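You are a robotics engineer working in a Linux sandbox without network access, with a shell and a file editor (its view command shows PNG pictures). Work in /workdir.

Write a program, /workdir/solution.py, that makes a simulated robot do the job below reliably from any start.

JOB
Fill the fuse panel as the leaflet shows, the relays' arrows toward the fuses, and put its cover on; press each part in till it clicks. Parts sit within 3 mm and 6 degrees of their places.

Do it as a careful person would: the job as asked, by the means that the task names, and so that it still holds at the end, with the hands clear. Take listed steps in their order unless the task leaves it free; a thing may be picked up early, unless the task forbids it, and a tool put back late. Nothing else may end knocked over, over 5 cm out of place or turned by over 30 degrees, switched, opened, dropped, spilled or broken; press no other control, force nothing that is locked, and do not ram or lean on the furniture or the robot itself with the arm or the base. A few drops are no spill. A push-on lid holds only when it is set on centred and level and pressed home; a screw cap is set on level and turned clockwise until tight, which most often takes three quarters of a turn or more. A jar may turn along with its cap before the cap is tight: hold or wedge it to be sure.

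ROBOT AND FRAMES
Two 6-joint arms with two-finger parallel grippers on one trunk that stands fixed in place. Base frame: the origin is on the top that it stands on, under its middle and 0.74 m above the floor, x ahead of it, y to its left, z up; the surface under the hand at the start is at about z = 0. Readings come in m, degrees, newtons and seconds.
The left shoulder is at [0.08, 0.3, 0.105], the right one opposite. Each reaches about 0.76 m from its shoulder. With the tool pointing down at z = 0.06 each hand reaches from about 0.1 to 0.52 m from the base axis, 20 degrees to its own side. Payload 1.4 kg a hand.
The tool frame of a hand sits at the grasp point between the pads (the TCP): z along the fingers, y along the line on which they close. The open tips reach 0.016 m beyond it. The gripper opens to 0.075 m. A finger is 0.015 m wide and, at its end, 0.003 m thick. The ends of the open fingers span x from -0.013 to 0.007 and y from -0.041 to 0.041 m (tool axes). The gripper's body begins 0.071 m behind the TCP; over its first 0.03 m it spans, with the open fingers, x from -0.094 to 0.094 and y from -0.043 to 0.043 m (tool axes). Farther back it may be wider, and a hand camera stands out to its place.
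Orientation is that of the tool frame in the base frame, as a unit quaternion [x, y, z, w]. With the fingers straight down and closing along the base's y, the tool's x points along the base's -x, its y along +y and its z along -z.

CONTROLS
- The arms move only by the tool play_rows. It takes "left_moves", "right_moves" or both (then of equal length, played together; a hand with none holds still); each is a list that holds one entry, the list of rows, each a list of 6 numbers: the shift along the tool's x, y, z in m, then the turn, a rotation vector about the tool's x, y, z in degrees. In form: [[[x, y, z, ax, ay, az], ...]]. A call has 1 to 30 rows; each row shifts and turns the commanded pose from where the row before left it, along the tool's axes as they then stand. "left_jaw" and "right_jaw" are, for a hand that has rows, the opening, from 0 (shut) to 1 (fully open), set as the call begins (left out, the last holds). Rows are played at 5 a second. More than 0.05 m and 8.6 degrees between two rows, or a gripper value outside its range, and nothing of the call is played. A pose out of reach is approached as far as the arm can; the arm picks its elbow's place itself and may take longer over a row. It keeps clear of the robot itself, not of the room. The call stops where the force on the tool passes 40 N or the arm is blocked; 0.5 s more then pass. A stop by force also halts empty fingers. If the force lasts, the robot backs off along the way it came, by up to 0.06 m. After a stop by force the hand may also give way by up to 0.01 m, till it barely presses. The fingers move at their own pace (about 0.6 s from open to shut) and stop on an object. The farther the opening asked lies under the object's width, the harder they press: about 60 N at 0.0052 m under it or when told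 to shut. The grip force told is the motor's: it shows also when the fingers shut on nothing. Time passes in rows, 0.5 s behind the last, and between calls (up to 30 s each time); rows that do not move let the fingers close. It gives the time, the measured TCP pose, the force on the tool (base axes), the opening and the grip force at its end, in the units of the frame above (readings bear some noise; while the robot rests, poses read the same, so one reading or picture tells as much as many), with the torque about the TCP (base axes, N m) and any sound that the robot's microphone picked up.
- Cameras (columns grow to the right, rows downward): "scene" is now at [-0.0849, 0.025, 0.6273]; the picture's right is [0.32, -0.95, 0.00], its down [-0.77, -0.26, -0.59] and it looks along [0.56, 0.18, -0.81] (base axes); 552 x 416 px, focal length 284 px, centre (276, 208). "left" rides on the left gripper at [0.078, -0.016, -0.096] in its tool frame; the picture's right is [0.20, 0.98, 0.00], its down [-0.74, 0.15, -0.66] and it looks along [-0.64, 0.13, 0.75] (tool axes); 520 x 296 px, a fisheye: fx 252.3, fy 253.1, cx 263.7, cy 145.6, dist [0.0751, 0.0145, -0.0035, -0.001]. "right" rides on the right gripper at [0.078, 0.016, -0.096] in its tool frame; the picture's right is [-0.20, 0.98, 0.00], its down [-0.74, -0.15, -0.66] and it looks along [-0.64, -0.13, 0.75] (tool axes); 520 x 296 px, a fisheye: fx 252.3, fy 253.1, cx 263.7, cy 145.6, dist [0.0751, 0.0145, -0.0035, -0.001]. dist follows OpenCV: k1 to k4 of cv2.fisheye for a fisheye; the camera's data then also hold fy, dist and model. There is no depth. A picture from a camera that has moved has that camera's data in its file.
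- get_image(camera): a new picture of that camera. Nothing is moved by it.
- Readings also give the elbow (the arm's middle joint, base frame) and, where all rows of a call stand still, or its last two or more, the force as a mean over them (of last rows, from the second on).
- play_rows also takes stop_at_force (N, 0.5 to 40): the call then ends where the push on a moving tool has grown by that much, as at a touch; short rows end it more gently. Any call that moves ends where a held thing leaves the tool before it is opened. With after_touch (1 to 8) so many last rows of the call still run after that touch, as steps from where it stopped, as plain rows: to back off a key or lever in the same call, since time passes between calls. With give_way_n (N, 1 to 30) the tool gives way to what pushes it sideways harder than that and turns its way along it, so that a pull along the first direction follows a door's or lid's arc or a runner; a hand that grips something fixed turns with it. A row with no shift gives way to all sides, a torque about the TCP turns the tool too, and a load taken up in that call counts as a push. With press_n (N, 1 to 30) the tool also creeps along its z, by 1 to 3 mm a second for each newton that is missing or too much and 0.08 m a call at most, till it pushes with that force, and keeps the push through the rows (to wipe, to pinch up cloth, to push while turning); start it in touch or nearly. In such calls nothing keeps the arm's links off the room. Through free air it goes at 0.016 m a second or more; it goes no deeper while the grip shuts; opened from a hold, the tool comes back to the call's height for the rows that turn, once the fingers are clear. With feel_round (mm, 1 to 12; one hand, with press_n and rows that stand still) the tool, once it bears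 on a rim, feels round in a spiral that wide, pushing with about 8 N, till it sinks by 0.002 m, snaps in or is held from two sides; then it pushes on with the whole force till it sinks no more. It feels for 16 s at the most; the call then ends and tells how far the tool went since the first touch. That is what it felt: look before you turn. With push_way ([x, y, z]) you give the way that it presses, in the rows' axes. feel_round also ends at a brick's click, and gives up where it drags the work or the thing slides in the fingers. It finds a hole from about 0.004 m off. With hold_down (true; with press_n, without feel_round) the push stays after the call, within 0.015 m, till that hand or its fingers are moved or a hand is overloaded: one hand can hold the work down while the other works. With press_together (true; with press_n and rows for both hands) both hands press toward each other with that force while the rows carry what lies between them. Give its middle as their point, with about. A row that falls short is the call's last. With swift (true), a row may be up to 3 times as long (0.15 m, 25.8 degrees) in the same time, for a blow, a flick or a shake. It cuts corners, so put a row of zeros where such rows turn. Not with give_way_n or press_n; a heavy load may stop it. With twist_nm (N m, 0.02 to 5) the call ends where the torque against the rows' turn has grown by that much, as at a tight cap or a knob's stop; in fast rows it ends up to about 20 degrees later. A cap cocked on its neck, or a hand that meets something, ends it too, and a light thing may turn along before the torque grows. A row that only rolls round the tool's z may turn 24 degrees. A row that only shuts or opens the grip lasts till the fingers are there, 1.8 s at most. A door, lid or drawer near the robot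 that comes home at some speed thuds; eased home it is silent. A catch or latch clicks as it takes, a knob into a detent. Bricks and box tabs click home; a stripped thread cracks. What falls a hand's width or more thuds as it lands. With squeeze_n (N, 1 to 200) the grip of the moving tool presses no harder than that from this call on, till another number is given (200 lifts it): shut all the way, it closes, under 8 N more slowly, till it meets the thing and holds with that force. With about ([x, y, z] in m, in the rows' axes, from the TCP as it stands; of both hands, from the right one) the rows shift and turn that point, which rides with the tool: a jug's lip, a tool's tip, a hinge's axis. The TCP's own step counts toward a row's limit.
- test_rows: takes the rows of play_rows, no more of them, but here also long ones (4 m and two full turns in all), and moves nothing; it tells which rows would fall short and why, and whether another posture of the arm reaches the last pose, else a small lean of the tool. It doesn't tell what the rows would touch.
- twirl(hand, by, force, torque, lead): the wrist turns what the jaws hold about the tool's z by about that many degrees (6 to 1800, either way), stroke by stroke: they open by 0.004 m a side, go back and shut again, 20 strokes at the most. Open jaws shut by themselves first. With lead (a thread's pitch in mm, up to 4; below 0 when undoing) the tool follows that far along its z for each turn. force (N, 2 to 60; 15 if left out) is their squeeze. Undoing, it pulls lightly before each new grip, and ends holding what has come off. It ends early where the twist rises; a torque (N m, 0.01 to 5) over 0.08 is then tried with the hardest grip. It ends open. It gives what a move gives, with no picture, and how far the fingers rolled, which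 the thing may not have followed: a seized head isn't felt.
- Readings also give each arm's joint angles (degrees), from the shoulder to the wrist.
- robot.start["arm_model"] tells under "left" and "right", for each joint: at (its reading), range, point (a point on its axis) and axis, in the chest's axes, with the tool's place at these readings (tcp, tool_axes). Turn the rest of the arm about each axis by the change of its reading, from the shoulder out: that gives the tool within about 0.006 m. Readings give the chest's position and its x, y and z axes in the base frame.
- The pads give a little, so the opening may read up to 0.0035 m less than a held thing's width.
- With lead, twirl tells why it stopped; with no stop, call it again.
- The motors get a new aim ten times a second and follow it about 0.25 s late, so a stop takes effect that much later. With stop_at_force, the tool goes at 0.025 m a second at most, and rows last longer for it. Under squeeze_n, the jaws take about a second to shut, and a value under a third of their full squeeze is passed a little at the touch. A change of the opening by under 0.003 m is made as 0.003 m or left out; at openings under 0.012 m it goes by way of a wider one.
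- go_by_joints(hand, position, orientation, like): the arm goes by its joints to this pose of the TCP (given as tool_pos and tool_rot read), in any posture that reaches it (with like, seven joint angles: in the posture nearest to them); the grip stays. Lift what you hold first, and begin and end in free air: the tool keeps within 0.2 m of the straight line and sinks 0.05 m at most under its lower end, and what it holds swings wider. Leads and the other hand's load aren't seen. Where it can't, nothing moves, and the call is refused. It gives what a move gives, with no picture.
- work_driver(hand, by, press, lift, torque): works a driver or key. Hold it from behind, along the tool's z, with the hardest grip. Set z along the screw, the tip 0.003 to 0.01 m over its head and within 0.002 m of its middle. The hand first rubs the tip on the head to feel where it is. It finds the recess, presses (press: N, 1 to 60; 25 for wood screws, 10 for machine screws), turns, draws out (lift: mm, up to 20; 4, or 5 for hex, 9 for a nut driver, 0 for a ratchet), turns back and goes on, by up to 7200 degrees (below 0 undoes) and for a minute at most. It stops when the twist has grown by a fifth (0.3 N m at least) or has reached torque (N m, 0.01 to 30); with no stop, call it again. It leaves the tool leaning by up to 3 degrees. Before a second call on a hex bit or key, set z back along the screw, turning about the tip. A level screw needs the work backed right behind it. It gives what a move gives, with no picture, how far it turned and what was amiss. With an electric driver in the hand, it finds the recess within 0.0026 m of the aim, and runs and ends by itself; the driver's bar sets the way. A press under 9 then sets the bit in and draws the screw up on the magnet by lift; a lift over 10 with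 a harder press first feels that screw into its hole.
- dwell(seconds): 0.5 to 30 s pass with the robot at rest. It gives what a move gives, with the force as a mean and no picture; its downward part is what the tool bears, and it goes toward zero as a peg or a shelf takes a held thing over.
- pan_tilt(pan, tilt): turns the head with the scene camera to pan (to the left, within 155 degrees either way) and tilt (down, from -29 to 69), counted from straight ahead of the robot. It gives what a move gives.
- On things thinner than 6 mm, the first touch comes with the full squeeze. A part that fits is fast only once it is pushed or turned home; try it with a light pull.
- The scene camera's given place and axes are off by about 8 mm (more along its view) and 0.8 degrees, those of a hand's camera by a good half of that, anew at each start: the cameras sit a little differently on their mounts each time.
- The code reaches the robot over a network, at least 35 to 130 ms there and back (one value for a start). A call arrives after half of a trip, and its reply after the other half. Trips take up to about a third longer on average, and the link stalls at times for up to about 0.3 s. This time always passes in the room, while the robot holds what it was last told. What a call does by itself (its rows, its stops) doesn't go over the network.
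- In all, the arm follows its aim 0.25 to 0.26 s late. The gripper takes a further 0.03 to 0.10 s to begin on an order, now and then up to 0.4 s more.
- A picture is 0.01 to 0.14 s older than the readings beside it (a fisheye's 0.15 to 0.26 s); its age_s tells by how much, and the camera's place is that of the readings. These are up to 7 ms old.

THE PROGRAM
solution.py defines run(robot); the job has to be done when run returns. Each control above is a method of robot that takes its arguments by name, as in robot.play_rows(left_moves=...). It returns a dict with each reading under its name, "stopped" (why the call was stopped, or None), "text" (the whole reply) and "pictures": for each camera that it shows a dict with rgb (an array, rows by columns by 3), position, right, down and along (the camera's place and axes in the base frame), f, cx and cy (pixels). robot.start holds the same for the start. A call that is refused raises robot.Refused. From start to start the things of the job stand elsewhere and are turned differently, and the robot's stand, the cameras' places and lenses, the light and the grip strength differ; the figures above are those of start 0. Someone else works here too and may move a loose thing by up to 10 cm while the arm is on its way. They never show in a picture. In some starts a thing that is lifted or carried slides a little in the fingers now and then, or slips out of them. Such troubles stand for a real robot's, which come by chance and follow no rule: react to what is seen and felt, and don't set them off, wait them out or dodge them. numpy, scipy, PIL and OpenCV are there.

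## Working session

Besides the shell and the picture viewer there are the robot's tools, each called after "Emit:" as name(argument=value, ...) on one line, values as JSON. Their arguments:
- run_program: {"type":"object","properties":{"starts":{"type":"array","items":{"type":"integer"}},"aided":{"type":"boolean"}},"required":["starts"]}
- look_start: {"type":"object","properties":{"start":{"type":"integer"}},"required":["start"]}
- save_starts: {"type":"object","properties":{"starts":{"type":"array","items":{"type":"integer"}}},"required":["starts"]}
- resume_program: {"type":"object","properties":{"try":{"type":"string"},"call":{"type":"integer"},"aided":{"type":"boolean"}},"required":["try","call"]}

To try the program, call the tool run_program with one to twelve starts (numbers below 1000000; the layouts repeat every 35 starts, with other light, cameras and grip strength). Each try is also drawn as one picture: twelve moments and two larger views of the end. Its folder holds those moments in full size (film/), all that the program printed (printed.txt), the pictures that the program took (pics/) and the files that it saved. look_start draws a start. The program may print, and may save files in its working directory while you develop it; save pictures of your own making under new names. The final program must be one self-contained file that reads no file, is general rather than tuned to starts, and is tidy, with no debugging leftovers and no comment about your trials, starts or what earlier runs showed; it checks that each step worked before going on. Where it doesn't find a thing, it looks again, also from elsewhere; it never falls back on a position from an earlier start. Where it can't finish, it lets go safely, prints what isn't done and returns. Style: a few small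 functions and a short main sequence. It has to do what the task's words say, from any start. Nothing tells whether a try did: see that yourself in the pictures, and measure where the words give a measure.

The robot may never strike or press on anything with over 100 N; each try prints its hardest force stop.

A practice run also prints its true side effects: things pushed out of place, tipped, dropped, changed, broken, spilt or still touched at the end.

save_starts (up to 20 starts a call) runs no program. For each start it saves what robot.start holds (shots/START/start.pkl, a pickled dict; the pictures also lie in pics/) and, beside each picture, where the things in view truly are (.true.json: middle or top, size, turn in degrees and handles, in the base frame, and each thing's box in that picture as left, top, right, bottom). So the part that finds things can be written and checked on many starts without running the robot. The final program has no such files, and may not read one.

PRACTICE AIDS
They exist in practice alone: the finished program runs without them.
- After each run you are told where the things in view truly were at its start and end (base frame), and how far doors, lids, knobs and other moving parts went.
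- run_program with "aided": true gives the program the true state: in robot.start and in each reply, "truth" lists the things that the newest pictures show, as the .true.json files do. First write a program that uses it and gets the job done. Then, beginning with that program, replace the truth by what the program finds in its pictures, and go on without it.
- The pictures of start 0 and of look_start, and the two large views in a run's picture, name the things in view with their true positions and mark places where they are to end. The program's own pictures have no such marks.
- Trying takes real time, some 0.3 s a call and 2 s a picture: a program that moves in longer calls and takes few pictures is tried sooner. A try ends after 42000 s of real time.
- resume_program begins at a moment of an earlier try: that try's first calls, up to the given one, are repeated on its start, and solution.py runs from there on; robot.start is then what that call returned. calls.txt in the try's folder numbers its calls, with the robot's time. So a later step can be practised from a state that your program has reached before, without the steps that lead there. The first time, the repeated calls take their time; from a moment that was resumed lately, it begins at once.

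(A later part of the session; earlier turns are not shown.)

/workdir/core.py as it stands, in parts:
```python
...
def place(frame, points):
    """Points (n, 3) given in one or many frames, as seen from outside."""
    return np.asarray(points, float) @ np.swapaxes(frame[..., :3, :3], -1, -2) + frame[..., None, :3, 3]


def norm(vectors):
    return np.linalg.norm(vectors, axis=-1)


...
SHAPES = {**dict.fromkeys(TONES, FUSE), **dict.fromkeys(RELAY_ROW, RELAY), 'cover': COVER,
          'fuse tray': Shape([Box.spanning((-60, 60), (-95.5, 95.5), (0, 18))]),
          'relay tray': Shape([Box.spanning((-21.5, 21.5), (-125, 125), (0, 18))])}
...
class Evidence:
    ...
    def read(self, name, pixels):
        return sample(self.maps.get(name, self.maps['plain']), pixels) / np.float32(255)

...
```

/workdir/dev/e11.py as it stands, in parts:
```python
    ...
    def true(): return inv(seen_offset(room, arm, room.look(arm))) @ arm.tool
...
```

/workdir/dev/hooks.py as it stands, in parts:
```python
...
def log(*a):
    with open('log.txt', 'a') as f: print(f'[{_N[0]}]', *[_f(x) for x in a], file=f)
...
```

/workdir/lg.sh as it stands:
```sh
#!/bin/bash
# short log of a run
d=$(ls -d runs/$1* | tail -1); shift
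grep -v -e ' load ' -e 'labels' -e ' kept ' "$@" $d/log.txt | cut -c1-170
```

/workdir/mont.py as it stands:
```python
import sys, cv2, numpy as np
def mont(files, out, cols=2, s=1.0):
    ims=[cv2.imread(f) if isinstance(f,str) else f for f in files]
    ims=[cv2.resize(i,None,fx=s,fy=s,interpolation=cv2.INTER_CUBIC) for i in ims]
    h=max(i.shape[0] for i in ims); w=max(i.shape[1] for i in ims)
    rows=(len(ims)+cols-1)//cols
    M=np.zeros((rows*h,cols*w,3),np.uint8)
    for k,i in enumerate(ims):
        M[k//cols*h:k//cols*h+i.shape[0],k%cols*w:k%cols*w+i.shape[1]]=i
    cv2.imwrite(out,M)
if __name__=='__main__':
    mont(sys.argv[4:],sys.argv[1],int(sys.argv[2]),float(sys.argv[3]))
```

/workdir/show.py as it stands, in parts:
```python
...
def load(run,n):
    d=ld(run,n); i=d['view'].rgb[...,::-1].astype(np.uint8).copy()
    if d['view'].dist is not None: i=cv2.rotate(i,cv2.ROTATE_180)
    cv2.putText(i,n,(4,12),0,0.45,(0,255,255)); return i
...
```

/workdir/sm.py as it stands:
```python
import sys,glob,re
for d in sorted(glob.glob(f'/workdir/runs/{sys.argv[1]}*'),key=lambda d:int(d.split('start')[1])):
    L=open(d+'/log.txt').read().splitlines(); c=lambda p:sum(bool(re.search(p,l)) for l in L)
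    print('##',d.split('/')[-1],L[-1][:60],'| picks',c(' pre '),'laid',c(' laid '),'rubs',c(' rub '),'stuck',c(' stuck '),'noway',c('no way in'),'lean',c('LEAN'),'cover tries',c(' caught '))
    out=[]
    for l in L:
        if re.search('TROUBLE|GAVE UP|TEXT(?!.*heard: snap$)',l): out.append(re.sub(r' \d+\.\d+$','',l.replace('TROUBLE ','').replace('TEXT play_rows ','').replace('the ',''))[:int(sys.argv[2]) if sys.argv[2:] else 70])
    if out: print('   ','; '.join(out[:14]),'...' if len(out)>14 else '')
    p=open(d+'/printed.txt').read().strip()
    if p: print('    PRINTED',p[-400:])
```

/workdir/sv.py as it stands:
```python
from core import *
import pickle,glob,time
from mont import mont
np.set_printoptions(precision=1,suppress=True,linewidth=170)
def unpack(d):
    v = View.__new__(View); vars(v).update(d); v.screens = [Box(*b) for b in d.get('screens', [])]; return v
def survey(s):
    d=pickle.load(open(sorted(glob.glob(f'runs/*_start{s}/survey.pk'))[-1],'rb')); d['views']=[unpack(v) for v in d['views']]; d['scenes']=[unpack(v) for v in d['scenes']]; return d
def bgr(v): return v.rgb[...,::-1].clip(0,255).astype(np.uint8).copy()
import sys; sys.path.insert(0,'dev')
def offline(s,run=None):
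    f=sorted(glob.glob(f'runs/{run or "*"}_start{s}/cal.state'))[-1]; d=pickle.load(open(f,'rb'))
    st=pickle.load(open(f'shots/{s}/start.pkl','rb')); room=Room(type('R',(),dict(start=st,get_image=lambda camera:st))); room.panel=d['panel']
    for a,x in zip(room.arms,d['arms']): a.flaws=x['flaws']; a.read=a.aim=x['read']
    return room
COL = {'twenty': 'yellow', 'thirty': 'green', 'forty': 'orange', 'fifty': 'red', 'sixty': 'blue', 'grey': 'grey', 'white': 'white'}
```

Emit:
run_program(starts=[0,7,9,12,17,27])

```text
start 0: the program ran to its end; ended at 3770 s after 2351 calls; force stops 0; side effects: none; picture: runs/038_start0/film.png
truly, at the start (base frame, m): fifty amp fuse middle [0.217, 0.349, 0.005], turned 175.0 degrees; thirty amp fuse middle [0.268, 0.346, 0.005], turned -58.0 degrees; twenty amp fuse middle [0.194, 0.212, 0.005], turned -99.0 degrees; sixty amp fuse middle [0.43, 0.64, 0.005], turned 133.0 degrees; forty amp fuse middle [0.245, 0.654, 0.005], turned 28.0 degrees; twenty amp fuse middle [0.442, 0.117, 0.005], turned -100.0 degrees; sixty amp fuse middle [0.452, 0.383, 0.005], turned -52.0 degrees; fifty amp fuse middle [0.467, 0.503, 0.005], turned -77.0 degrees; twenty amp fuse middle [0.116, 0.158, 0.005], turned 129.0 degrees; forty amp fuse middle [0.437, 0.57, 0.005], turned 137.0 degrees; thirty amp fuse middle [0.197, 0.551, 0.005], turned -142.0 degrees; grey relay middle [0.311, -0.251, 0.014], turned 2.0 degrees; white relay middle [0.115, 0.023, 0.014], turned -19.0 degrees; grey relay middle [0.149, -0.188, 0.014], turned -74.0 degrees; grey relay middle [0.118, -0.072, 0.014], turned -173.0 degrees; white relay middle [0.182, 0.122, 0.014], turned 82.0 degrees
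truly, at the end (base frame, m): fifty amp fuse middle [0.279, 0.215, 0.039], turned 90.0 degrees; thirty amp fuse middle [0.331, 0.245, 0.039], turned 90.0 degrees; twenty amp fuse middle [0.279, 0.275, 0.039], turned 90.0 degrees; sixty amp fuse middle [0.279, 0.245, 0.039], turned 90.0 degrees; forty amp fuse middle [0.331, 0.155, 0.039], turned 90.0 degrees; thirty amp fuse middle [0.331, 0.125, 0.039], turned 90.0 degrees; twenty amp fuse middle [0.279, 0.185, 0.039], turned 90.0 degrees; sixty amp fuse middle [0.331, 0.185, 0.039], turned 90.0 degrees; fifty amp fuse middle [0.331, 0.275, 0.039], turned 90.0 degrees; twenty amp fuse middle [0.331, 0.215, 0.039], turned 90.0 degrees; forty amp fuse middle [0.279, 0.155, 0.039], turned -90.0 degrees; thirty amp fuse middle [0.279, 0.125, 0.039], turned -90.0 degrees; grey relay middle [0.383, 0.284, 0.041], turned -90.0 degrees; white relay middle [0.383, 0.116, 0.041], turned -90.0 degrees; grey relay middle [0.383, 0.2, 0.041], turned -90.0 degrees; grey relay middle [0.383, 0.158, 0.042], turned -90.0 degrees

start 7: the program ran to its end; ended at 1229 s after 702 calls; force stops 0; side effects: none; picture: runs/038_start7/film.png
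truly, at the start (base frame, m): fifty amp fuse middle [0.476, 0.209, 0.005], turned 26.0 degrees; thirty amp fuse middle [0.378, 0.236, 0.005], turned -54.0 degrees; twenty amp fuse middle [0.076, -0.135, 0.005], turned -114.0 degrees; sixty amp fuse middle [0.413, -0.054, 0.005], turned 6.0 degrees; forty amp fuse middle [0.187, 0.102, 0.005], turned -26.0 degrees; thirty amp fuse middle [0.223, 0.176, 0.005], turned -12.0 degrees; twenty amp fuse middle [0.211, -0.126, 0.005], turned -94.0 degrees; sixty amp fuse middle [0.215, -0.034, 0.005], turned 85.0 degrees; fifty amp fuse middle [0.425, -0.112, 0.021], turned -27.0 degrees; twenty amp fuse middle [0.131, -0.047, 0.005], turned -62.0 degrees; forty amp fuse middle [0.463, -0.01, 0.005], turned -88.0 degrees; thirty amp fuse middle [0.317, 0.279, 0.005], turned 9.0 degrees; grey relay middle [0.152, -0.173, 0.014], turned 73.0 degrees; grey relay middle [0.218, -0.315, 0.014], turned -3.0 degrees; grey relay middle [0.18, -0.49, 0.014], turned -177.0 degrees; white relay middle [0.08, -0.616, 0.014], turned 73.0 degrees
truly, at the end (base frame, m):

start 9: the program ran to its end; ended at 2708 s after 1744 calls; force stops 0; side effects: none; picture: runs/038_start9/film.png
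truly, at the start (base frame, m): fifty amp fuse middle [0.49, -0.004, 0.005], turned -113.0 degrees; thirty amp fuse middle [0.426, 0.028, 0.005], turned 26.0 degrees; twenty amp fuse middle [0.47, 0.236, 0.005], turned 149.0 degrees; sixty amp fuse middle [0.211, -0.156, 0.005], turned -67.0 degrees; forty amp fuse middle [0.357, 0.276, 0.005], turned 130.0 degrees; thirty amp fuse middle [0.135, 0.154, 0.005], turned 76.0 degrees; twenty amp fuse middle [0.467, -0.064, 0.005], turned 69.0 degrees; sixty amp fuse middle [0.199, -0.066, 0.005], turned -168.0 degrees; fifty amp fuse middle [0.463, 0.143, 0.005], turned 97.0 degrees; twenty amp fuse middle [0.452, 0.089, 0.005], turned -163.0 degrees; forty amp fuse middle [0.474, -0.186, 0.005], turned -18.0 degrees; thirty amp fuse middle [0.406, -0.057, 0.005], turned 119.0 degrees; grey relay middle [0.078, -0.562, 0.014], turned 141.0 degrees; white relay middle [0.486, -0.293, 0.014], turned 168.0 degrees; grey relay middle [0.049, -0.467, 0.014], turned 61.0 degrees; grey relay middle [0.2, -0.254, 0.014], turned -29.0 degrees
truly, at the end (base frame, m): fifty amp fuse middle [0.279, -0.185, 0.038], turned 90.0 degrees; thirty amp fuse middle [0.279, -0.275, 0.039], turned 90.0 degrees; twenty amp fuse middle [0.279, -0.125, 0.038], turned 90.0 degrees; sixty amp fuse middle [0.279, -0.155, 0.038], turned 90.0 degrees; forty amp fuse middle [0.331, -0.245, 0.039], turned 90.0 degrees; thirty amp fuse middle [0.331, -0.155, 0.039], turned 90.0 degrees; twenty amp fuse middle [0.331, -0.185, 0.039], turned 90.0 degrees; sixty amp fuse middle [0.331, -0.215, 0.039], turned 90.0 degrees; fifty amp fuse middle [0.331, -0.125, 0.038], turned 90.0 degrees; twenty amp fuse middle [0.279, -0.215, 0.039], turned 90.0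 degrees; forty amp fuse middle [0.279, -0.245, 0.039], turned 90.0 degrees; thirty amp fuse middle [0.331, -0.275, 0.039], turned 90.0 degrees; grey relay middle [0.383, -0.2, 0.042], turned -89.0 degrees; white relay middle [0.383, -0.284, 0.042], turned -90.0 degrees; grey relay middle [0.383, -0.242, 0.042], turned -89.0 degrees; grey relay middle [0.383, -0.116, 0.042], turned -90.0 degrees

start 12: the program ran to its end; ended at 3714 s after 2325 calls; force stops 2, the hardest at 44 N; side effects: none; picture: runs/038_start12/film.png
truly, at the start (base frame, m): fifty amp fuse middle [0.477, 0.343, 0.005], turned -4.0 degrees; thirty amp fuse middle [0.39, 0.342, 0.005], turned 9.0 degrees; twenty amp fuse middle [0.177, 0.53, 0.005], turned 100.0 degrees; sixty amp fuse middle [0.45, 0.626, 0.005], turned -35.0 degrees; forty amp fuse middle [0.134, 0.621, 0.005], turned 127.0 degrees; thirty amp fuse middle [0.461, 0.152, 0.005], turned -158.0 degrees; twenty amp fuse middle [0.325, 0.367, 0.005], turned 41.0 degrees; sixty amp fuse middle [0.222, 0.119, 0.005], turned -179.0 degrees; fifty amp fuse middle [0.441, 0.335, 0.005], turned -88.0 degrees; twenty amp fuse middle [0.223, 0.315, 0.005], turned 45.0 degrees; forty amp fuse middle [0.475, 0.441, 0.005], turned -16.0 degrees; thirty amp fuse middle [0.42, 0.429, 0.005], turned -109.0 degrees; grey relay middle [0.177, 0.055, 0.014], turned -111.0 degrees; white relay middle [0.178, 0.188, 0.014], turned -9.0 degrees; grey relay middle [0.312, 0.063, 0.018], turned -117.0 degrees; grey relay middle [0.113, -0.119, 0.014], turned -103.0 degrees
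truly, at the end (base frame, m): fifty amp fuse middle [0.331, 0.275, 0.039], turned 90.0 degrees; thirty amp fuse middle [0.331, 0.125, 0.039], turned 90.0 degrees; twenty amp fuse middle [0.279, 0.185, 0.039], turned 90.0 degrees; sixty amp fuse middle [0.279, 0.245, 0.038], turned 90.0 degrees; forty amp fuse middle [0.279, 0.155, 0.039], turned -90.0 degrees; thirty amp fuse middle [0.331, 0.245, 0.039], turned 90.0 degrees; twenty amp fuse middle [0.279, 0.275, 0.039], turned 90.0 degrees; sixty amp fuse middle [0.331, 0.185, 0.038], turned 90.0 degrees; fifty amp fuse middle [0.279, 0.215, 0.039], turned -90.0 degrees; twenty amp fuse middle [0.331, 0.215, 0.038], turned 90.0 degrees; forty amp fuse middle [0.331, 0.155, 0.038], turned 90.0 degrees; thirty amp fuse middle [0.279, 0.125, 0.039], turned 90.0 degrees; grey relay middle [0.383, 0.284, 0.042], turned -90.0 degrees; white relay middle [0.383, 0.116, 0.042], turned -90.0 degrees; grey relay middle [0.383, 0.158, 0.042], turned -90.0 degrees; grey relay middle [0.383, 0.2, 0.042], turned -90.0 degrees

start 17: the program crashed; ended at 432 s after 255 calls; force stops 0; side effects: fp relay3 is still touched; picture: runs/038_start17/film.png
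truly, at the start (base frame, m): fifty amp fuse middle [0.422, 0.518, 0.005], turned -138.0 degrees; thirty amp fuse middle [0.435, 0.433, 0.005], turned 31.0 degrees; twenty amp fuse middle [0.145, 0.45, 0.005], turned 69.0 degrees; sixty amp fuse middle [0.426, 0.303, 0.009], turned 0.0 degrees; forty amp fuse middle [0.209, 0.606, 0.005], turned 89.0 degrees; thirty amp fuse middle [0.489, 0.214, 0.005], turned -69.0 degrees; twenty amp fuse middle [0.16, 0.227, 0.005], turned -123.0 degrees; sixty amp fuse middle [0.499, 0.372, 0.005], turned -34.0 degrees; fifty amp fuse middle [0.474, 0.594, 0.005], turned 88.0 degrees; twenty amp fuse middle [0.201, 0.347, 0.005], turned 126.0 degrees; forty amp fuse middle [0.164, 0.485, 0.005], turned 73.0 degrees; thirty amp fuse middle [0.404, 0.632, 0.005], turned -174.0 degrees; grey relay middle [0.422, -0.243, 0.014], turned -154.0 degrees; white relay middle [0.308, -0.238, 0.014], turned 153.0 degrees; grey relay middle [0.13, -0.065, 0.014], turned -2.0 degrees; grey relay middle [0.242, -0.296, 0.014], turned -95.0 degrees
truly, at the end (base frame, m): twenty amp fuse middle [0.145, 0.45, 0.005], turned 69.0 degrees; forty amp fuse middle [0.209, 0.606, 0.005], turned 89.0 degrees; thirty amp fuse middle [0.489, 0.214, 0.005], turned -69.0 degrees; twenty amp fuse middle [0.16, 0.227, 0.005], turned -123.0 degrees; twenty amp fuse middle [0.201, 0.347, 0.005], turned 126.0 degrees; forty amp fuse middle [0.164, 0.485, 0.005], turned 73.0 degrees; grey relay middle [0.422, -0.243, 0.014], turned -154.0 degrees; white relay middle [0.308, -0.238, 0.014], turned 153.0 degrees; grey relay middle [0.298, -0.136, 0.065], turned -114.0 degrees; grey relay middle [0.242, -0.296, 0.014], turned -95.0 degrees; white relay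 middle [0.103, -0.011, 0.014], turned -57.0 degrees; clear cover middle [0.473, -0.043, 0.028], turned -130.0 degrees
Traceback (most recent call last):
  File "solution.py", line 1925, in run
    for i in CFG.get('rows', (0, 1, 2)): persist(room, fill, ROWS[i], CFG.get('tries', 14))
                                         ~~~~~~~^^^^^^^^^^^^^^^^^^^^^^^^^^^^^^^^^^^^^^^^^^^
  File "solution.py", line 1819, in persist
    step(room, row)
    ~~~~^^^^^^^^^^^
  File "solution.py", line 1647, in fill
    socket = hand_over(room, giver, row)
  File "solution.py", line 1494, in hand_over
    room.park(giver)
    ~~~~~~~~~^^^^^^^
  File "solution.py", line 879, in park
    self.travel(arm, aside)
    ~~~~~~~~~~~^^^^^^^^^^^^
  File "solution.py", line 873, in travel
    if not any(self.reach(arm, goal, opening, wanted * MM) for wanted in (25, 15, 8)):
           ~~~^^^^^^^^^^^^^^^^^^^^^^^^^^^^^^^^^^^^^^^^^^^^^^^^^^^^^^^^^^^^^^^^^^^^^^^
  File "solution.py", line 873, in <genexpr>
    if not any(self.reach(arm, goal, opening, wanted * MM) for wanted in (25, 15, 8)):
               ~~~~~~~~~~^^^^^^^^^^^^^^^^^^^^^^^^^^^^^^^^^
  File "solution.py", line 861, in reach
    arm.anchor()
    ~~~~~~~~~~^^
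  File "solution.py", line 597, in anchor
    self.note(self.robot.go_by_joints(hand=self.name, position=tool[:3, 3].tolist(), like=self.reply[self.name + '_joint angles'],
              ~~~~~~~~~~~~~~~~~~~~~~~^^^^^^^^^^^^^^^^^^^^^^^^^^^^^^^^^^^^^^^^^^^^^^^^^^^^^^^^^^^^^^^^^^^^^^^^^^^^^^^^^^^^^^^^^^^^^
  File "solution.py", line 1841, in g
    d = f(**k); _N[0] += 1
Refused: it found no way there; nothing moved

start 27: the program crashed; ended at 948 s after 545 calls; force stops 0; side effects: none; picture: runs/038_start27/film.png
truly, at the start (base frame, m): fifty amp fuse middle [0.329, 0.287, 0.005], turned 102.0 degrees; thirty amp fuse middle [0.014, 0.145, 0.005], turned 161.0 degrees; twenty amp fuse middle [0.099, 0.035, 0.005], turned 92.0 degrees; sixty amp fuse middle [0.267, 0.176, 0.005], turned -9.0 degrees; forty amp fuse middle [0.142, 0.205, 0.005], turned 92.0 degrees; thirty amp fuse middle [0.35, 0.172, 0.005], turned 17.0 degrees; twenty amp fuse middle [0.109, -0.018, 0.005], turned -26.0 degrees; sixty amp fuse middle [0.335, -0.052, 0.005], turned 23.0 degrees; fifty amp fuse middle [0.192, 0.432, 0.005], turned 152.0 degrees; twenty amp fuse middle [0.074, 0.137, 0.005], turned 82.0 degrees; forty amp fuse middle [0.379, 0.429, 0.005], turned -43.0 degrees; thirty amp fuse middle [0.334, 0.232, 0.005], turned -106.0 degrees; grey relay middle [0.218, -0.35, 0.014], turned -115.0 degrees; white relay middle [0.105, -0.121, 0.014], turned 102.0 degrees; grey relay middle [0.025, -0.138, 0.014], turned -155.0 degrees; grey relay middle [-0.04, -0.266, 0.014], turned -47.0 degrees
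truly, at the end (base frame, m): fifty amp fuse middle [0.329, 0.287, 0.005], turned 102.0 degrees; thirty amp fuse middle [0.014, 0.145, 0.005], turned 161.0 degrees; twenty amp fuse middle [0.099, 0.035, 0.005], turned 92.0 degrees; sixty amp fuse middle [0.267, 0.176, 0.005], turned -9.0 degrees; forty amp fuse middle [0.142, 0.205, 0.005], turned 92.0 degrees; thirty amp fuse middle [0.35, 0.172, 0.005], turned 17.0 degrees; twenty amp fuse middle [0.109, -0.018, 0.005], turned -26.0 degrees; sixty amp fuse middle [0.335, -0.052, 0.005], turned 23.0 degrees; fifty amp fuse middle [0.192, 0.432, 0.005], turned 152.0 degrees; twenty amp fuse middle [0.074, 0.137, 0.005], turned 82.0 degrees; forty amp fuse middle [0.379, 0.429, 0.005], turned -43.0 degrees; thirty amp fuse middle [0.334, 0.232, 0.005], turned -106.0 degrees; grey relay middle [0.283, 0.084, 0.042], turned -90.0 degrees; white relay middle [0.283, -0.084, 0.041], turned -91.0 degrees; grey relay middle [0.025, -0.138, 0.014], turned -155.0 degrees; grey relay middle [-0.04, -0.266, 0.014], turned -47.0 degrees
Traceback (most recent call last):
  File "solution.py", line 1925, in run
    for i in CFG.get('rows', (0, 1, 2)): persist(room, fill, ROWS[i], CFG.get('tries', 14))
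                                         ~~~~~~~^^^^^^^^^^^^^^^^^^^^^^^^^^^^^^^^^^^^^^^^^^^
  File "solution.py", line 1819, in persist
    step(room, row)
    ~~~~^^^^^^^^^^^
  File "solution.py", line 1640, in fill
    thing = inspect(room, thing)
  File "solution.py", line 1141, in inspect
    sharp = room.sharpness(arm, choices, spot + grid(*[(-0.018, 0, 0.018)] * 2, [0.008]), 0)
  File "solution.py", line 899, in sharpness
    seen = sample(free, lens.project(rays @ eyes[:, :3, :3]) / 4) > 0.5
           ~~~~~~^^^^^^^^^^^^^^^^^^^^^^^^^^^^^^^^^^^^^^^^^^^^^^^^
  File "solution.py", line 360, in sample
    return cv2.remap(image, flat, None, cv2.INTER_LINEAR).reshape(pixels.shape[:-1] + image.shape[2:])
           ~~~~~~~~~^^^^^^^^^^^^^^^^^^^^^^^^^^^^^^^^^^^^^
cv2.error: OpenCV(4.12.0) /io/opencv/modules/imgproc/src/imgwarp.cpp:1703: error: (-215:Assertion failed) !_map1.empty() in function 'remap'
```

```bash
cd /workdir; python3 sm.py 038
```

```text
## 038_start0 [2351] END 18 3769.8 cpu 385 | picks 39 laid 13 rubs 42 stuck 7 noway 0 lean 12 cover tries 1
    [514] a part is not where it was; [902]  left hand out of reach, approached as far as arm can: row 16 (r; [991]  right hand out of reach, approached as far as arm can: row 2 (r; [991] right arm fell short; [1594] left hand met something on its way to green part; [1769]  right hand out of reach, approached as far as arm can: row 2 (; [1769] right arm fell short; [1795] left hand met something on its way to green part; [1818] left hand met something on its way to green part; [1845]  right hand out of reach, approached as far as arm can: row 4 (; [1845] right arm fell short; [1865]  right hand out of reach, approached as far as arm can: row 2 (; [1865] right arm fell short; [1890] left hand met something on its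 way to green part ...
## 038_start7 [702] END 2 1228.5 cpu 235 | picks 10 laid 6 rubs 2 stuck 0 noway 0 lean 8 cover tries 0
    [516] a part is not where it was; [544] right hand missed white part; [557] a part is not where it was; [569] a part is not where it was; [581] a part is not where it was; [593] a part is not where it was; [613] row 18 (right hand): held thing left tool; [613] right arm was stopped: stopped in row 18 (right hand): held thin; [702] GAVE UP a part would not go into its place 
## 038_start9 [1744] END 18 2708.1 cpu 292 | picks 30 laid 10 rubs 17 stuck 0 noway 0 lean 2 cover tries 1
    [551] row 7 (left hand): held thing left tool; [551] left arm was stopped: stopped in row 7 (left hand): held thing l; [597] a part is not where it was; [1290] left hand missed red part; [1450] right hand missed blue part 
## 038_start12 [2325] END 18 3714.5 cpu 438 | picks 39 laid 16 rubs 31 stuck 3 noway 0 lean 15 cover tries 2
    [311]  right hand out of reach, approached as far as arm can: row 8 (r; [311] right arm fell short; [1026] left hand missed red part; [1044] left hand missed red part; [1158] left hand missed red part; [1311]  right hand out of reach, approached as far as arm can: row 1 (; [1318]  right hand out of reach, approached as far as arm can: row 1 (; [1415] row 5 (left hand): held thing left tool; [1415] left arm was stopped: stopped in row 5 (left hand): held thing ; [1662] row 5 (left hand): force on tool passed its limit at 42 N (read; [1662] left arm was stopped: stopped in row 5 (left hand): force on to; [1663]  stops so far: 1, hardest at 42 N; [1664] TEXT go_by_joints  stops so far: 1, hardest at 42 N; [1665]  heard: pop stops so far: 1, hardest at 42 N ...
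## 038_start17 [244] offered [-7.0 1.9 -4.2 0.3 3.0 -0.1] 0.8 lean 0 [295.9 | picks 2 laid 0 rubs 0 stuck 0 noway 0 lean 0 cover tries 0
    [216]  right hand out of reach, approached as far as arm can: row 7 (r; [216] right arm fell short 
    PRINTED                               ^^^^^^^^^^^^^^^^^^^^^^^^^^^^^^^^^^^^^^^^^^^^^^^^^^^^^^^^^^^^^^^^^^
  File "solution.py", line 1841, in g
    d = f(**k); _N[0] += 1
           ~~~~~~~~~~~~^^
Refused: it found no way there; nothing moved
## 038_start27 [545] TROUBLE no hand can get at the grey part 947.7 | picks 5 laid 0 rubs 3 stuck 0 noway 0 lean 2 cover tries 0
    [263] no hand can get at grey part; [434] right hand met something on its way to grey part; [435]  right hand out of reach, approached as far as arm can: row 6 (r; [436]  right hand out of reach, approached as far as arm can: row 1 (r; [448] no hand can get at grey part; [460] no hand can get at grey part; [472] no hand can get at grey part; [484] no hand can get at grey part; [496] no hand can get at grey part; [518] right hand met something on its way to grey part; [519]  right hand out of reach, approached as far as arm can: row 6 (r; [520]  right hand out of reach, approached as far as arm can: row 1 (r; [532] no hand can get at grey part; [545] no hand can get at grey part 
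    PRINTED   ~~~~~~^^^^^^^^^^^^^^^^^^^^^^^^^^^^^^^^^^^^^^^^^^^^^^^^
  File "solution.py", line 360, in sample
    return cv2.remap(image, flat, None, cv2.INTER_LINEAR).reshape(pixels.shape[:-1] + image.shape[2:])
           ~~~~~~~~~^^^^^^^^^^^^^^^^^^^^^^^^^^^^^^^^^^^^^
cv2.error: OpenCV(4.12.0) /io/opencv/modules/imgproc/src/imgwarp.cpp:1703: error: (-215:Assertion failed) !_map1.empty() in function 'remap'
```

```bash
cd /workdir; ./lg.sh 038_start0 -e 'snap' -e 'gauge' -e ' home ' -e 'offered' -e ' down ' -e '=== seated' -e inspected -e refused| cut -c1-110 | sed 's/\.0\b//g' | head -230 | tail -222
```

```text
[11] panel 10.16 [326.5 198.5 40]
[206] found cover red red orange orange yellow yellow yellow green green green blue blue grey white grey grey 
[218] pre white right 1 tilt 14 open 44 q 0.82
[235] print -0.22 white
[243] laid [339.4 -98.8 15.6]
[254] pre white right 0 tilt 0 open 44 q 0.84
[270] print -0.2 white
[282] print -0.21 white
[295] insert left 1 axis 1
[313] rub 0 [0.7 0.4 -5.9]
[314] pressed True 12 F 14.5 530.3
[332] pre grey right 1 tilt 0 open 44 q 0.79
[348] print 0.1 grey
[361] insert left 0 axis 0
[376] rub 0 [3.1 -11.7 -9.9]
[383] rub 2 [3 2.6 -12]
[393] rub -2 [-0.6 2 -11.8]
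[399] rub 0.7 [2.8 1.8 -11.7]
[400] stuck [2.8 1.8 -11.7]
[415] rub 0 [3.6 2.2 -11.9]
[423] rub 2 [4 1.9 -11.8]
[433] rub -2 [-0.6 1.7 -11.7]
[443] rub 0.7 [1.6 1.8 -11.7]
[444] stuck [1.6 1.8 -11.7]
[460] rub 0 [1.4 2.1 -12]
[469] rub 2 [3.5 2.2 -11.8]
[477] rub -2 [-0.4 2 -12.1]
[486] rub 0.7 [3.1 1.8 -11.8]
[487] stuck [3.1 1.8 -11.8]
[495] laid [392 -58.1 28.4]
[514] TROUBLE a part is not where it was 838.9
[528] pre grey right 0 tilt 1 open 44 q 0.88
[542] print 0.22 grey
[555] insert left 0 axis 1
[573] rub 0 [0.6 -0.4 -6.8]
[574] pressed True 12 F 17 943.5
[591] pre grey right 1 tilt 15 open 44 q 0.76
[607] print 0.3 grey
[616] laid [360.4 -106.6 16.5]
[636] pre grey right 0 tilt 1 open 44 q 0.97
[651] print 0.21 grey
[664] insert left 2 axis 1
[680] rub 0 [0.2 0 -6.8]
[681] pressed True 12 F 16.4 1126.9
[698] pre grey right 1 tilt 0 open 44 q 0.84
[715] print 0.09 grey
[727] print 0.37 grey
[739] print 0.25 grey
[752] insert left 3 axis 1
[770] rub 0 [0.7 0.4 -7.8]
[771] pressed True 12 F 16.1 1286.3
[788] pre white right 1 tilt 0 open 44 q 0.89
[805] print -0.19 white
[817] print -0.2 white
[828] insert left 4 axis 1
[844] rub 0 [0.8 -3.9 -7.6]
[850] pressed False 35 F 35.3 1413.9
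[853] stuck [0.3 -5 -6.7]
[867] rub 0 [0.7 -0.3 -6.9]
[869] pressed True 18 F 19.2 1439.1
[887] pre yellow right 1 tilt 14 open 45.2 q 1.16
[902] TEXT play_rows  left hand out of reach, approached as far as the arm can: row 16 (row 16: the arm would 
[922] insert left 7 axis 0
[940] rub 0 [0.6 0.7 -8.7]
[941] pressed True 12 F 16.7 1561
[955] pre red left 2 tilt 0 open 41.3 q 1.3
[967] laid [121.2 -73.7 6.3]
[990] pre red right 1 tilt 0 open 45.2 q 1.2
[991] TEXT play_rows  right hand out of reach, approached as far as the arm can: row 2 (row 2: the arm would m
[991] TROUBLE the right arm fell short 1636.7
[1003] pre green left 1 tilt 0 open 45.2 q 1.18
[1018] laid [132.3 26.2 6.2]
[1032] pre green right 1 tilt 0 open 45.2 q 1.09
[1062] insert left 6 axis 0
[1080] rub 0 [0.5 -0.2 -8.3]
[1082] pressed True 18 F 22.5 1791.8
[1096] pre green left 1 tilt 0 open 45.2 q 1.14
[1123] insert right 10 axis 0
[1141] rub 0 [-0.1 -0.7 -5.6]
[1143] pressed True 18 F 19.2 1875.9
[1160] pre orange left 1 tilt 0 open 45.2 q 1.28
[1173] laid [137.9 28.5 4.9]
[1187] pre orange right 1 tilt 0 open 45.2 q 1.2
[1214] insert left 9 axis 0
[1233] rub 0 [0.3 -0 -6.3]
[1235] pressed True 18 F 17.3 2012.7
[1249] pre blue left 1 tilt 0 open 45.2 q 1.16
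[1262] laid [166.6 15.1 5.5]
[1276] pre blue right 1 tilt 0 open 45.2 q 1.14
[1306] insert left 8 axis 0
[1325] rub 0 [0.1 0.8 -8.5]
[1326] pressed True 12 F 15.7 2157.1
[1340] pre red left 2 tilt 14 open 50.3 q 1.17
[1353] laid [168.1 1.1 5]
[1367] pre red right 1 tilt 0 open 45.2 q 1.21
[1396] insert left 5 axis 0
[1413] rub 0 [0.2 1.1 -8.4]
[1418] pressed True 31 F 28.1 2323
[1436] pre yellow right 1 tilt 30 open 45.2 q 1.15
[1454] LEAN left 3 [-0.5 0.9 0.9 -2.7 0.9 1.1] [-45.1 -33.8 61.8 -81.4 -32.1 -95.3]
[1467] insert left 11 axis 0
[1485] rub 0 [0.1 0.1 -7.1]
[1486] pressed True 12 F 17.1 2435.8
[1500] pre yellow left 1 tilt 14 open 36.2 q 1.2
[1513] laid [154.8 34.3 6.9]
[1527] pre yellow right 1 tilt 0 open 45.2 q 1.25
[1557] insert left 14 axis 0
[1575] rub 0 [0.2 0.2 -6.8]
[1576] pressed True 12 F 13.8 2582.8
[1590] pre green left 1 tilt 30 open 45.2 q 1.06
[1594] TROUBLE the left hand met something on its way to the green part 2605.8
[1604] pre orange left 1 tilt 15 open 45.2 q 0.98
[1633] insert right 15 axis 0
[1651] rub 0 [0.9 -0.4 -6]
[1652] pressed True 12 F 11.5 2693.6
[1670] pre blue left 2 tilt 14 open 50.3 q 1.27
[1678] LEAN left 5 [0.4 0.5 -3.1 2 0.6 0.5] [42.6 57.5 -53.6 -14.8 -1.6 -1.5]
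[1683] laid [355.9 -92.4 7.9]
[1697] pre blue right 1 tilt 0 open 45.2 q 1.12
[1722] insert left 12 axis 0
[1738] rub 0 [0.3 0.7 -7.8]
[1742] pressed True 27 F 24.3 2835.3
[1768] pre red right 1 tilt 0 open 45.2 q 1.22
[1769] TEXT play_rows  right hand out of reach, approached as far as the arm can: row 2 (row 2: the arm would 
[1769] TROUBLE the right arm fell short 2877.9
[1789] pre green left 1 tilt 29 open 45.2 q 1.04
[1795] TROUBLE the left hand met something on its way to the green part 2922.8
[1814] pre green left 1 tilt 30 open 45.2 q 1.03
[1818] TROUBLE the left hand met something on its way to the green part 2960.8
[1839] pre red right 1 tilt 0 open 45.2 q 1.2
[1845] TEXT play_rows  right hand out of reach, approached as far as the arm can: row 4 (row 4: the arm would 
[1845] TROUBLE the right arm fell short 2999.8
[1864] pre red right 1 tilt 0 open 45.2 q 1.19
[1865] TEXT play_rows  right hand out of reach, approached as far as the arm can: row 2 (row 2: the arm would 
[1865] TROUBLE the right arm fell short 3028.4
[1885] pre green left 1 tilt 45 open 45.2 q 1.05
[1890] LEAN left 4 [-1.2 2.5 0.6 -2.8 0.9 0.2] [70.5 -15.7 62.1 -83.3 -24.1 -25.2]
[1890] TROUBLE the left hand met something on its way to the green part 3064.7
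[1908] pre green left 1 tilt 30 open 45.2 q 1.03
[1922] TROUBLE the right arm cannot reach along its way 3112.1
[1931] laid [118.7 49.8 5.6]
[1945] pre green right 1 tilt 0 open 45.2 q 1.12
[1974] insert left 16 axis 0
[1991] rub 0 [2.4 -2.5 -17.6]
[1997] rub 2 [-4.1 1.6 -17.7]
[2004] rub -2 [2.4 -3.3 -17]
[2013] rub 0.7 [3.5 0.9 -16.9]
[2014] stuck [3.5 0.9 -16.9]
[2029] rub 0 [1.1 1.4 -17.2]
[2039] rub 2 [-2.1 3.4 -16.7]
[2049] rub -2 [-1.6 -3 -17.1]
[2059] rub 0.7 [0.2 1.4 -17]
[2060] stuck [0.2 1.4 -17]
[2076] rub 0 [-0.7 0.3 -16.8]
[2086] rub 2 [-0.4 3 -16.2]
[2092] rub -2 [-3.2 -2.6 -16.6]
[2098] rub 0.7 [0.1 2 -16]
[2099] stuck [0.1 2.1 -16.1]
[2106] laid [404.1 -102.4 20.1]
[2120] pre green right 1 tilt 0 open 45.2 q 1.07
[2148] insert left 16 axis 0
[2163] rub 0 [0.5 0.8 -6.8]
[2165] pressed True 18 F 23.2 3475.4
[2190] pre red right 1 tilt 15 open 45.2 q 0.96
[2215] laid [108.2 -96.9 10.8]
[2226] pre red right 1 tilt 0 open 45.2 q 1.12
[2256] insert left 13 axis 0
[2274] rub 0 [0 1 -6.3]
[2277] pressed True 23 F 26.1 3671.6
[2282] === cover
[2311] cover 6 [576.5 -70.6 54.7] 15.66
[2316] pre cover right 0 tilt 40 open 35 q 0.86
[2324] LEAN right 5 [0.5 -2.5 -1.4 -0.1 -0.7 -0.5] [26.4 33.6 -11.8 -60.7 -6.6 -8.1]
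[2328] LEAN right 9 [0.1 1.3 -2.7 0.6 1.4 1.3] [58.6 41.5 -40.6 -37.4 18.4 23.9]
[2332] LEAN right 3 [0.5 -2.6 -1.4 -1.5 -0.4 0.4] [59.5 41 -33.2 -44.7 17.2 24.6]
[2333] LEAN right 3 [0.5 -2.5 -1.3 -1.4 0.7 0.3] [59.5 40.7 -33.9 -44.8 17.3 24.7]
[2334] LEAN right 3 [0.5 -2.6 -1.2 -1.5 1 0.3] [59.5 40.7 -33.9 -44.8 17.3 24.7]
[2337] LEAN right 3 [-0.5 -2.2 0.9 -2.7 1.2 -0.6] [59 40.6 -30.1 -47.2 17.4 24.1]
[2338] LEAN right 3 [-0.4 -2.6 0.6 -3.4 1.3 -0.5] [59 40.5 -29.9 -47.5 17.5 24.1]
[2339] LEAN right 3 [-0.4 -3 -0.9 -4 1.4 -0.4] [59 40.4 -29.9 -47.5 17.5 24]
[2340] LEAN right 3 [-0.3 -3 -0.8 -4.6 1.4 0.3] [58.9 40.1 -29.9 -47.6 17.4 24.4]
[2343] caught [1 1 0] False [-1 -0.5 -2.8 0.5 -0.5 0.5]
[2345] pressed True 18 F 15.9 3763.9
[2351] END 18 3769.8 cpu 385
```

```bash
cd /workdir; grep -h "out of reach" runs/038*/log.txt | sed 's/.*can: //' | cut -c1-150 | sort | uniq -c | sort -rn | head -8; d=runs/038_start0; grep -E "^\[(3[3-7][0-9]|19[4-9][0-9]|8[0-5][0-9])\]" $d/log.txt | grep -v -e labels -e kept | cut -c1-130; rm -f v/a.png; python3 mont.py v/a.png 4 1 $d/s03[3-9]*.jpg $d/s04[0-1]*.jpg $d/s19[4-9]*.jpg $d/s20[0-2]*.jpg
```

```text
      2 row 2 (row 2: the arm would meet the robot's body; short by 0.005 m and 0.0 degrees)
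      1 row 8 (row 8: the arm would meet the robot's body; short by 0.004 m and 0.0 degrees)
      1 row 7 (row 7: the arm would meet the robot's body; short by 0.004 m and 0.0 degrees)
      1 row 6 (row 6: joint 4 at its end (1 is at the shoulder); short by 0.006 m and 0.0 degrees)
      1 row 6 (row 6: joint 4 at its end (1 is at the shoulder); short by 0.004 m and 0.0 degrees)
      1 row 4 (row 4: the arm would meet the robot's body; short by 0.003 m and 0.0 degrees)
      1 row 2 (row 2: the arm would meet the robot's body; short by 0.009 m and 0.0 degrees)
      1 row 16 (row 16: the arm would meet the other arm; short by 0.004 m and 0.0 degrees)
[332] pre grey right 1 tilt 0 open 44.0 q 0.79
[338] down [1.4 -0.2 1.1]
[348] print 0.1 grey
[348] offered [-2.7 1.4 3.8 0.1 6.2 -0.1] 0.95 lean 10 [309.0 -44.8 62.4]
[361] insert left 0 axis 0
[366] load [0.2 1.6 0.3 -1.6 -0.2 -0.2] 0.76
[369] gauge [2.0 -0.4 -19.7] shift 2.14
[376] rub 0.0 [3.1 -11.7 -9.9]
[805] print -0.19 white
[805] offered [-6.7 0.5 1.7 3.2 -2.9 -90.0] 1.11 lean 10 [203.9 18.3 68.0]
[817] print -0.2 white
[817] offered [-0.7 2.6 -6.0 -6.3 0.1 -0.1] 1.19 lean 10 [309.6 -26.0 73.0]
[828] insert left 4 axis 1
[833] load [-2.2 -0.2 0.5 0.1 -1.6 -0.1] 1.1
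[836] gauge [1.0 -11.9 -22.4] shift 5.53
[844] rub 0.0 [0.8 -3.9 -7.6]
[850] pressed False 35 F 35.3 1413.9
[853] stuck [0.3 -5.0 -6.7]
[856] load [-0.2 0.3 -0.9 -0.1 0.6 0.1] 1.21
[859] gauge [3.4 -9.6 -13.5] shift -5.6
[1945] pre green right 1 tilt 0 open 45.2 q 1.12
[1950] down [2.2 -0.8 -0.3]
[1961] offered [-5.5 2.0 3.6 0.2 -6.1 -0.3] 1.13 lean 0 [316.0 -47.5 87.7]
[1974] insert left 16 axis 0
[1980] load [-0.1 0.2 -0.9 0.2 -0.0 0.1] 0.86
[1983] gauge [11.0 1.1 -20.9] shift 2.49
[1991] rub 0.0 [2.4 -2.5 -17.6]
[1997] rub 2.0 [-4.1 1.6 -17.7]
```

View /workdir/v/a.png

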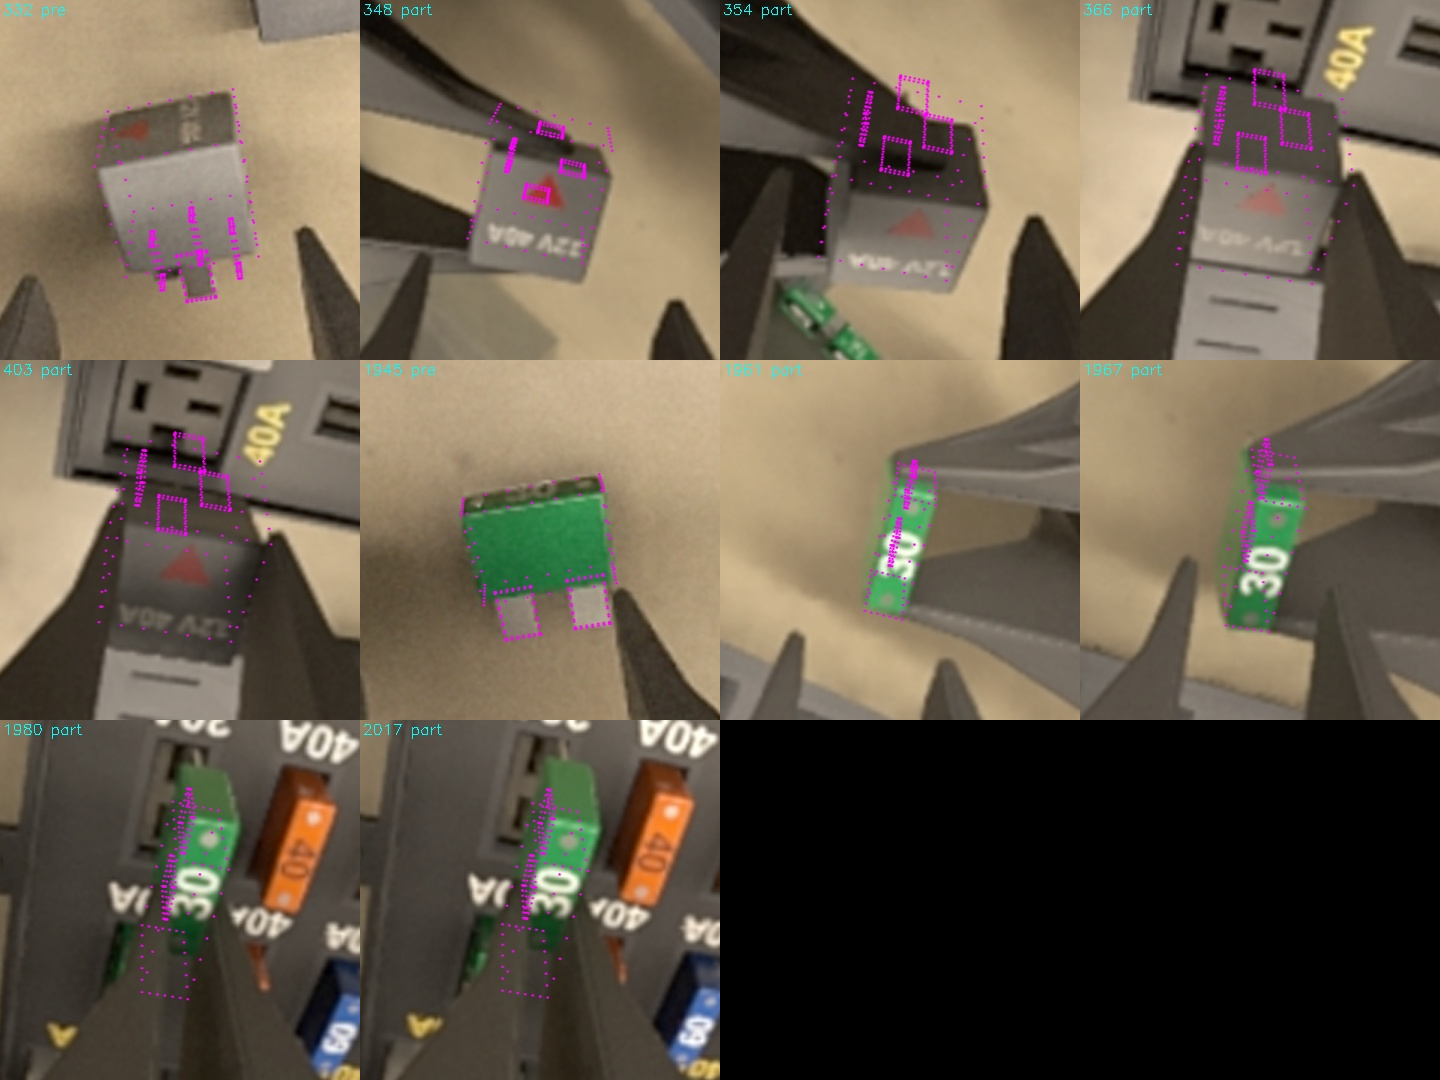

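```bash
cd /workdir; cat > t34.py <<'E'
import re,sys,glob,json,numpy as np
np.set_printoptions(precision=1,suppress=True,linewidth=170)
for d in sorted(glob.glob(f'runs/{sys.argv[1]}*')):
    s=int(d.split('start')[1])%35; T={}
    for f in glob.glob(f'shots/{s}/pics/*.true.json'):
        for t in json.load(open(f))['things']: T[tuple(t['centre'])]=1
    T=np.array(list(T))*1000; L=open(d+'/log.txt').read(); E=[]
    for m in re.finditer(r'inspected \w+ \[(.*?)\]',L):
        p=np.array(m[1].split(),float); e=p-T[np.linalg.norm(T-p,axis=1).argmin()]
        if np.linalg.norm(e)<14: E.append(np.r_[p[:2],e[:2]])
    print(s,'insp',' '.join('(%d,%d:%.0f,%.0f)'%tuple(e) for e in E[:20]))
    O=np.array([m[1].split() for m in re.finditer(r'offered \[(.*?)\]',L)],float)
    if len(O): print('   offered |shift|',np.linalg.norm(O[:,:3],axis=1).round().astype(int),'pivot',np.linalg.norm(O[:,3:5],axis=1).round().astype(int))
E
python3 t34.py 038
```

```text
0 insp (184,116:3,-5) (303,-251:-8,-0) (146,-182:-2,5) (122,-69:4,2) (113,22:-2,-0) (119,153:3,-4) (219,346:2,-2) (113,-68:-4,3) (263,347:-4,1) (241,651:-4,-2) (448,390:-4,8) (466,513:-0,10) (195,216:2,5) (451,121:9,5) (201,555:4,4) (444,563:8,-7) (436,636:6,-4) (114,-70:-4,2) (202,553:5,3) (202,554:6,3)
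   offered |shift| [5 7 9 5 7 6 7 6 3 8 7 7 7 8 1 5 5 3 4 6 4 6 4 7 4 8 4] pivot [0 1 2 6 1 2 1 5 4 3 4 6 1 2 3 1 7 0 4 1 2 0 0 6 1 2 3]
12 insp (169,188:-9,0) (181,55:5,0) (114,-111:1,8) (314,54:2,-9) (231,115:10,-4) (219,308:-4,-7) (471,154:10,2) (384,342:-5,1) (439,343:-1,8) (466,442:-8,2) (471,344:-5,2) (321,362:-4,-4) (420,436:0,8) (172,521:-4,-8) (134,615:0,-6) (443,629:-6,4) (479,342:3,-0)
   offered |shift| [ 9  6  6  7  7  7  9  9  9  2 10  9  7  7  5  8  5  6  2 12 12  9  8] pivot [0 6 1 4 6 8 2 1 2 1 3 6 2 2 1 3 6 2 5 4 4 0 4]
17 insp (125,-62:-5,2)
   offered |shift| [8] pivot [3]
27 insp (108,-127:3,-7) (-41,-256:-2,9) (219,-344:2,6) (-44,-262:-4,4) (-41,-260:-2,5) (-41,-262:-2,4) (-41,-261:-2,5) (-42,-261:-2,5) (-42,-262:-2,4) (-43,-263:-4,3) (-41,-261:-2,4) (-41,-258:-2,7)
   offered |shift| [4 3 5 4 6] pivot [1 0 3 3 1]
7 insp (211,-312:-7,3) (153,-172:2,0) (180,-489:0,1) (67,-622:-12,-7) (180,-489:0,1)
   offered |shift| [10  7  8 10 11 13] pivot [6 3 4 3 2 3]
9 insp (197,-250:-2,4) (493,-292:8,0) (46,-472:-2,-6) (81,-566:4,-4) (210,-64:11,2) (412,-63:6,-6) (468,-70:1,-7) (135,149:0,-5) (361,271:5,-5) (466,135:3,-8) (459,90:7,2) (420,23:-6,-5) (496,1:6,6) (469,-181:-5,5) (213,-144:2,11) (476,229:6,-6)
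   offered |shift| [ 3  6  8 11  1  4  6  2  8  6  6  7 10  7  9  2  6  5  8  9  5] pivot [1 2 1 2 2 1 2 1 1 0 1 2 0 0 2 0 3 1 2 3 2]
```

```bash
cd /workdir; cat > t35.py <<'E'
from sv import *
import sys,json,re
for d in sorted(glob.glob(f'runs/{sys.argv[1]}*')):
    s=int(d.split('start')[1])%35; T={}
    for f in glob.glob(f'shots/{s}/pics/*.true.json'):
        for t in json.load(open(f))['things']: T[tuple(t['centre'])]=1
    T=np.array(list(T))*1000; L=open(d+'/log.txt').read(); E={'left':[],'right':[]}
    for m in re.finditer(r'\[(\d+)\] pre (\w+) (\w+)',L):
        x=pickle.load(open(f'{d}/s{int(m[1]):04d}_pre.pkl','rb')); p=place(x['frame'],[SHAPES[x['kind']].length/2*Z])[0]*1000
        e=p-T[norm(T-p).argmin()]
        if norm(e)<14 and not any(norm(p[:2]-o[:2])<10 for o in E[m[3]]): E[m[3]].append(np.r_[p[:2],e])
    for k in E: print(s,k,' '.join('(%d,%d: %.0f,%.0f,%.0f)'%tuple(e) for e in E[k]))
E
python3 t35.py 038
```

```text
0 left (217,349: 1,0,-1) (268,345: 1,-0,-1) (247,655: 2,1,-0) (454,382: 2,-0,-1) (470,504: 3,1,-1) (445,119: 3,2,-0) (200,552: 3,1,-0) (436,569: -1,-0,0) (433,643: 3,3,-0)
0 right (184,125: 2,3,-1) (311,-249: 0,2,-2) (149,-188: 1,-1,0) (117,-71: -0,1,-2) (118,24: 3,2,-0) (115,161: -0,4,0) (195,214: 2,2,0)
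12 left (182,183: 4,-5,-0) (223,312: 0,-2,-1) (464,153: 3,1,-2) (390,341: 0,-1,-2) (441,334: 0,-0,-2) (473,441: -1,1,-1) (470,334: -7,-8,-1) (325,366: 0,-1,-1) (419,428: -1,-0,-1) (175,529: -2,-1,0) (130,619: -3,-2,0) (447,628: -3,3,-2)
12 right (181,59: 4,4,0) (116,-115: 3,3,-0) (316,66: 5,4,-4) (224,120: 2,1,-0)
17 left 
17 right (134,-63: 4,1,-0)
27 left 
27 right (106,-120: 2,0,-0) (217,-351: -1,-1,-2) (-36,-266: 3,-1,-0)
7 left (154,-176: 3,-3,1)
7 right (218,-314: 0,0,-2) (173,-488: -6,1,3)
9 left (200,-65: 1,0,-1) (408,-57: 3,-0,-1) (137,153: 3,-0,-1) (358,276: 2,0,-1) (464,142: 2,-1,-2) (454,89: 2,0,-1) (428,28: 3,0,-1) (492,-3: 2,1,-1) (470,235: 1,-0,-1)
9 right (203,-253: 4,1,-1) (487,-291: 1,1,-1) (50,-466: 1,0,-0) (80,-562: 3,-1,-1) (470,-66: 3,-3,-1) (476,-185: 2,0,-1) (214,-154: 3,2,-0)
```

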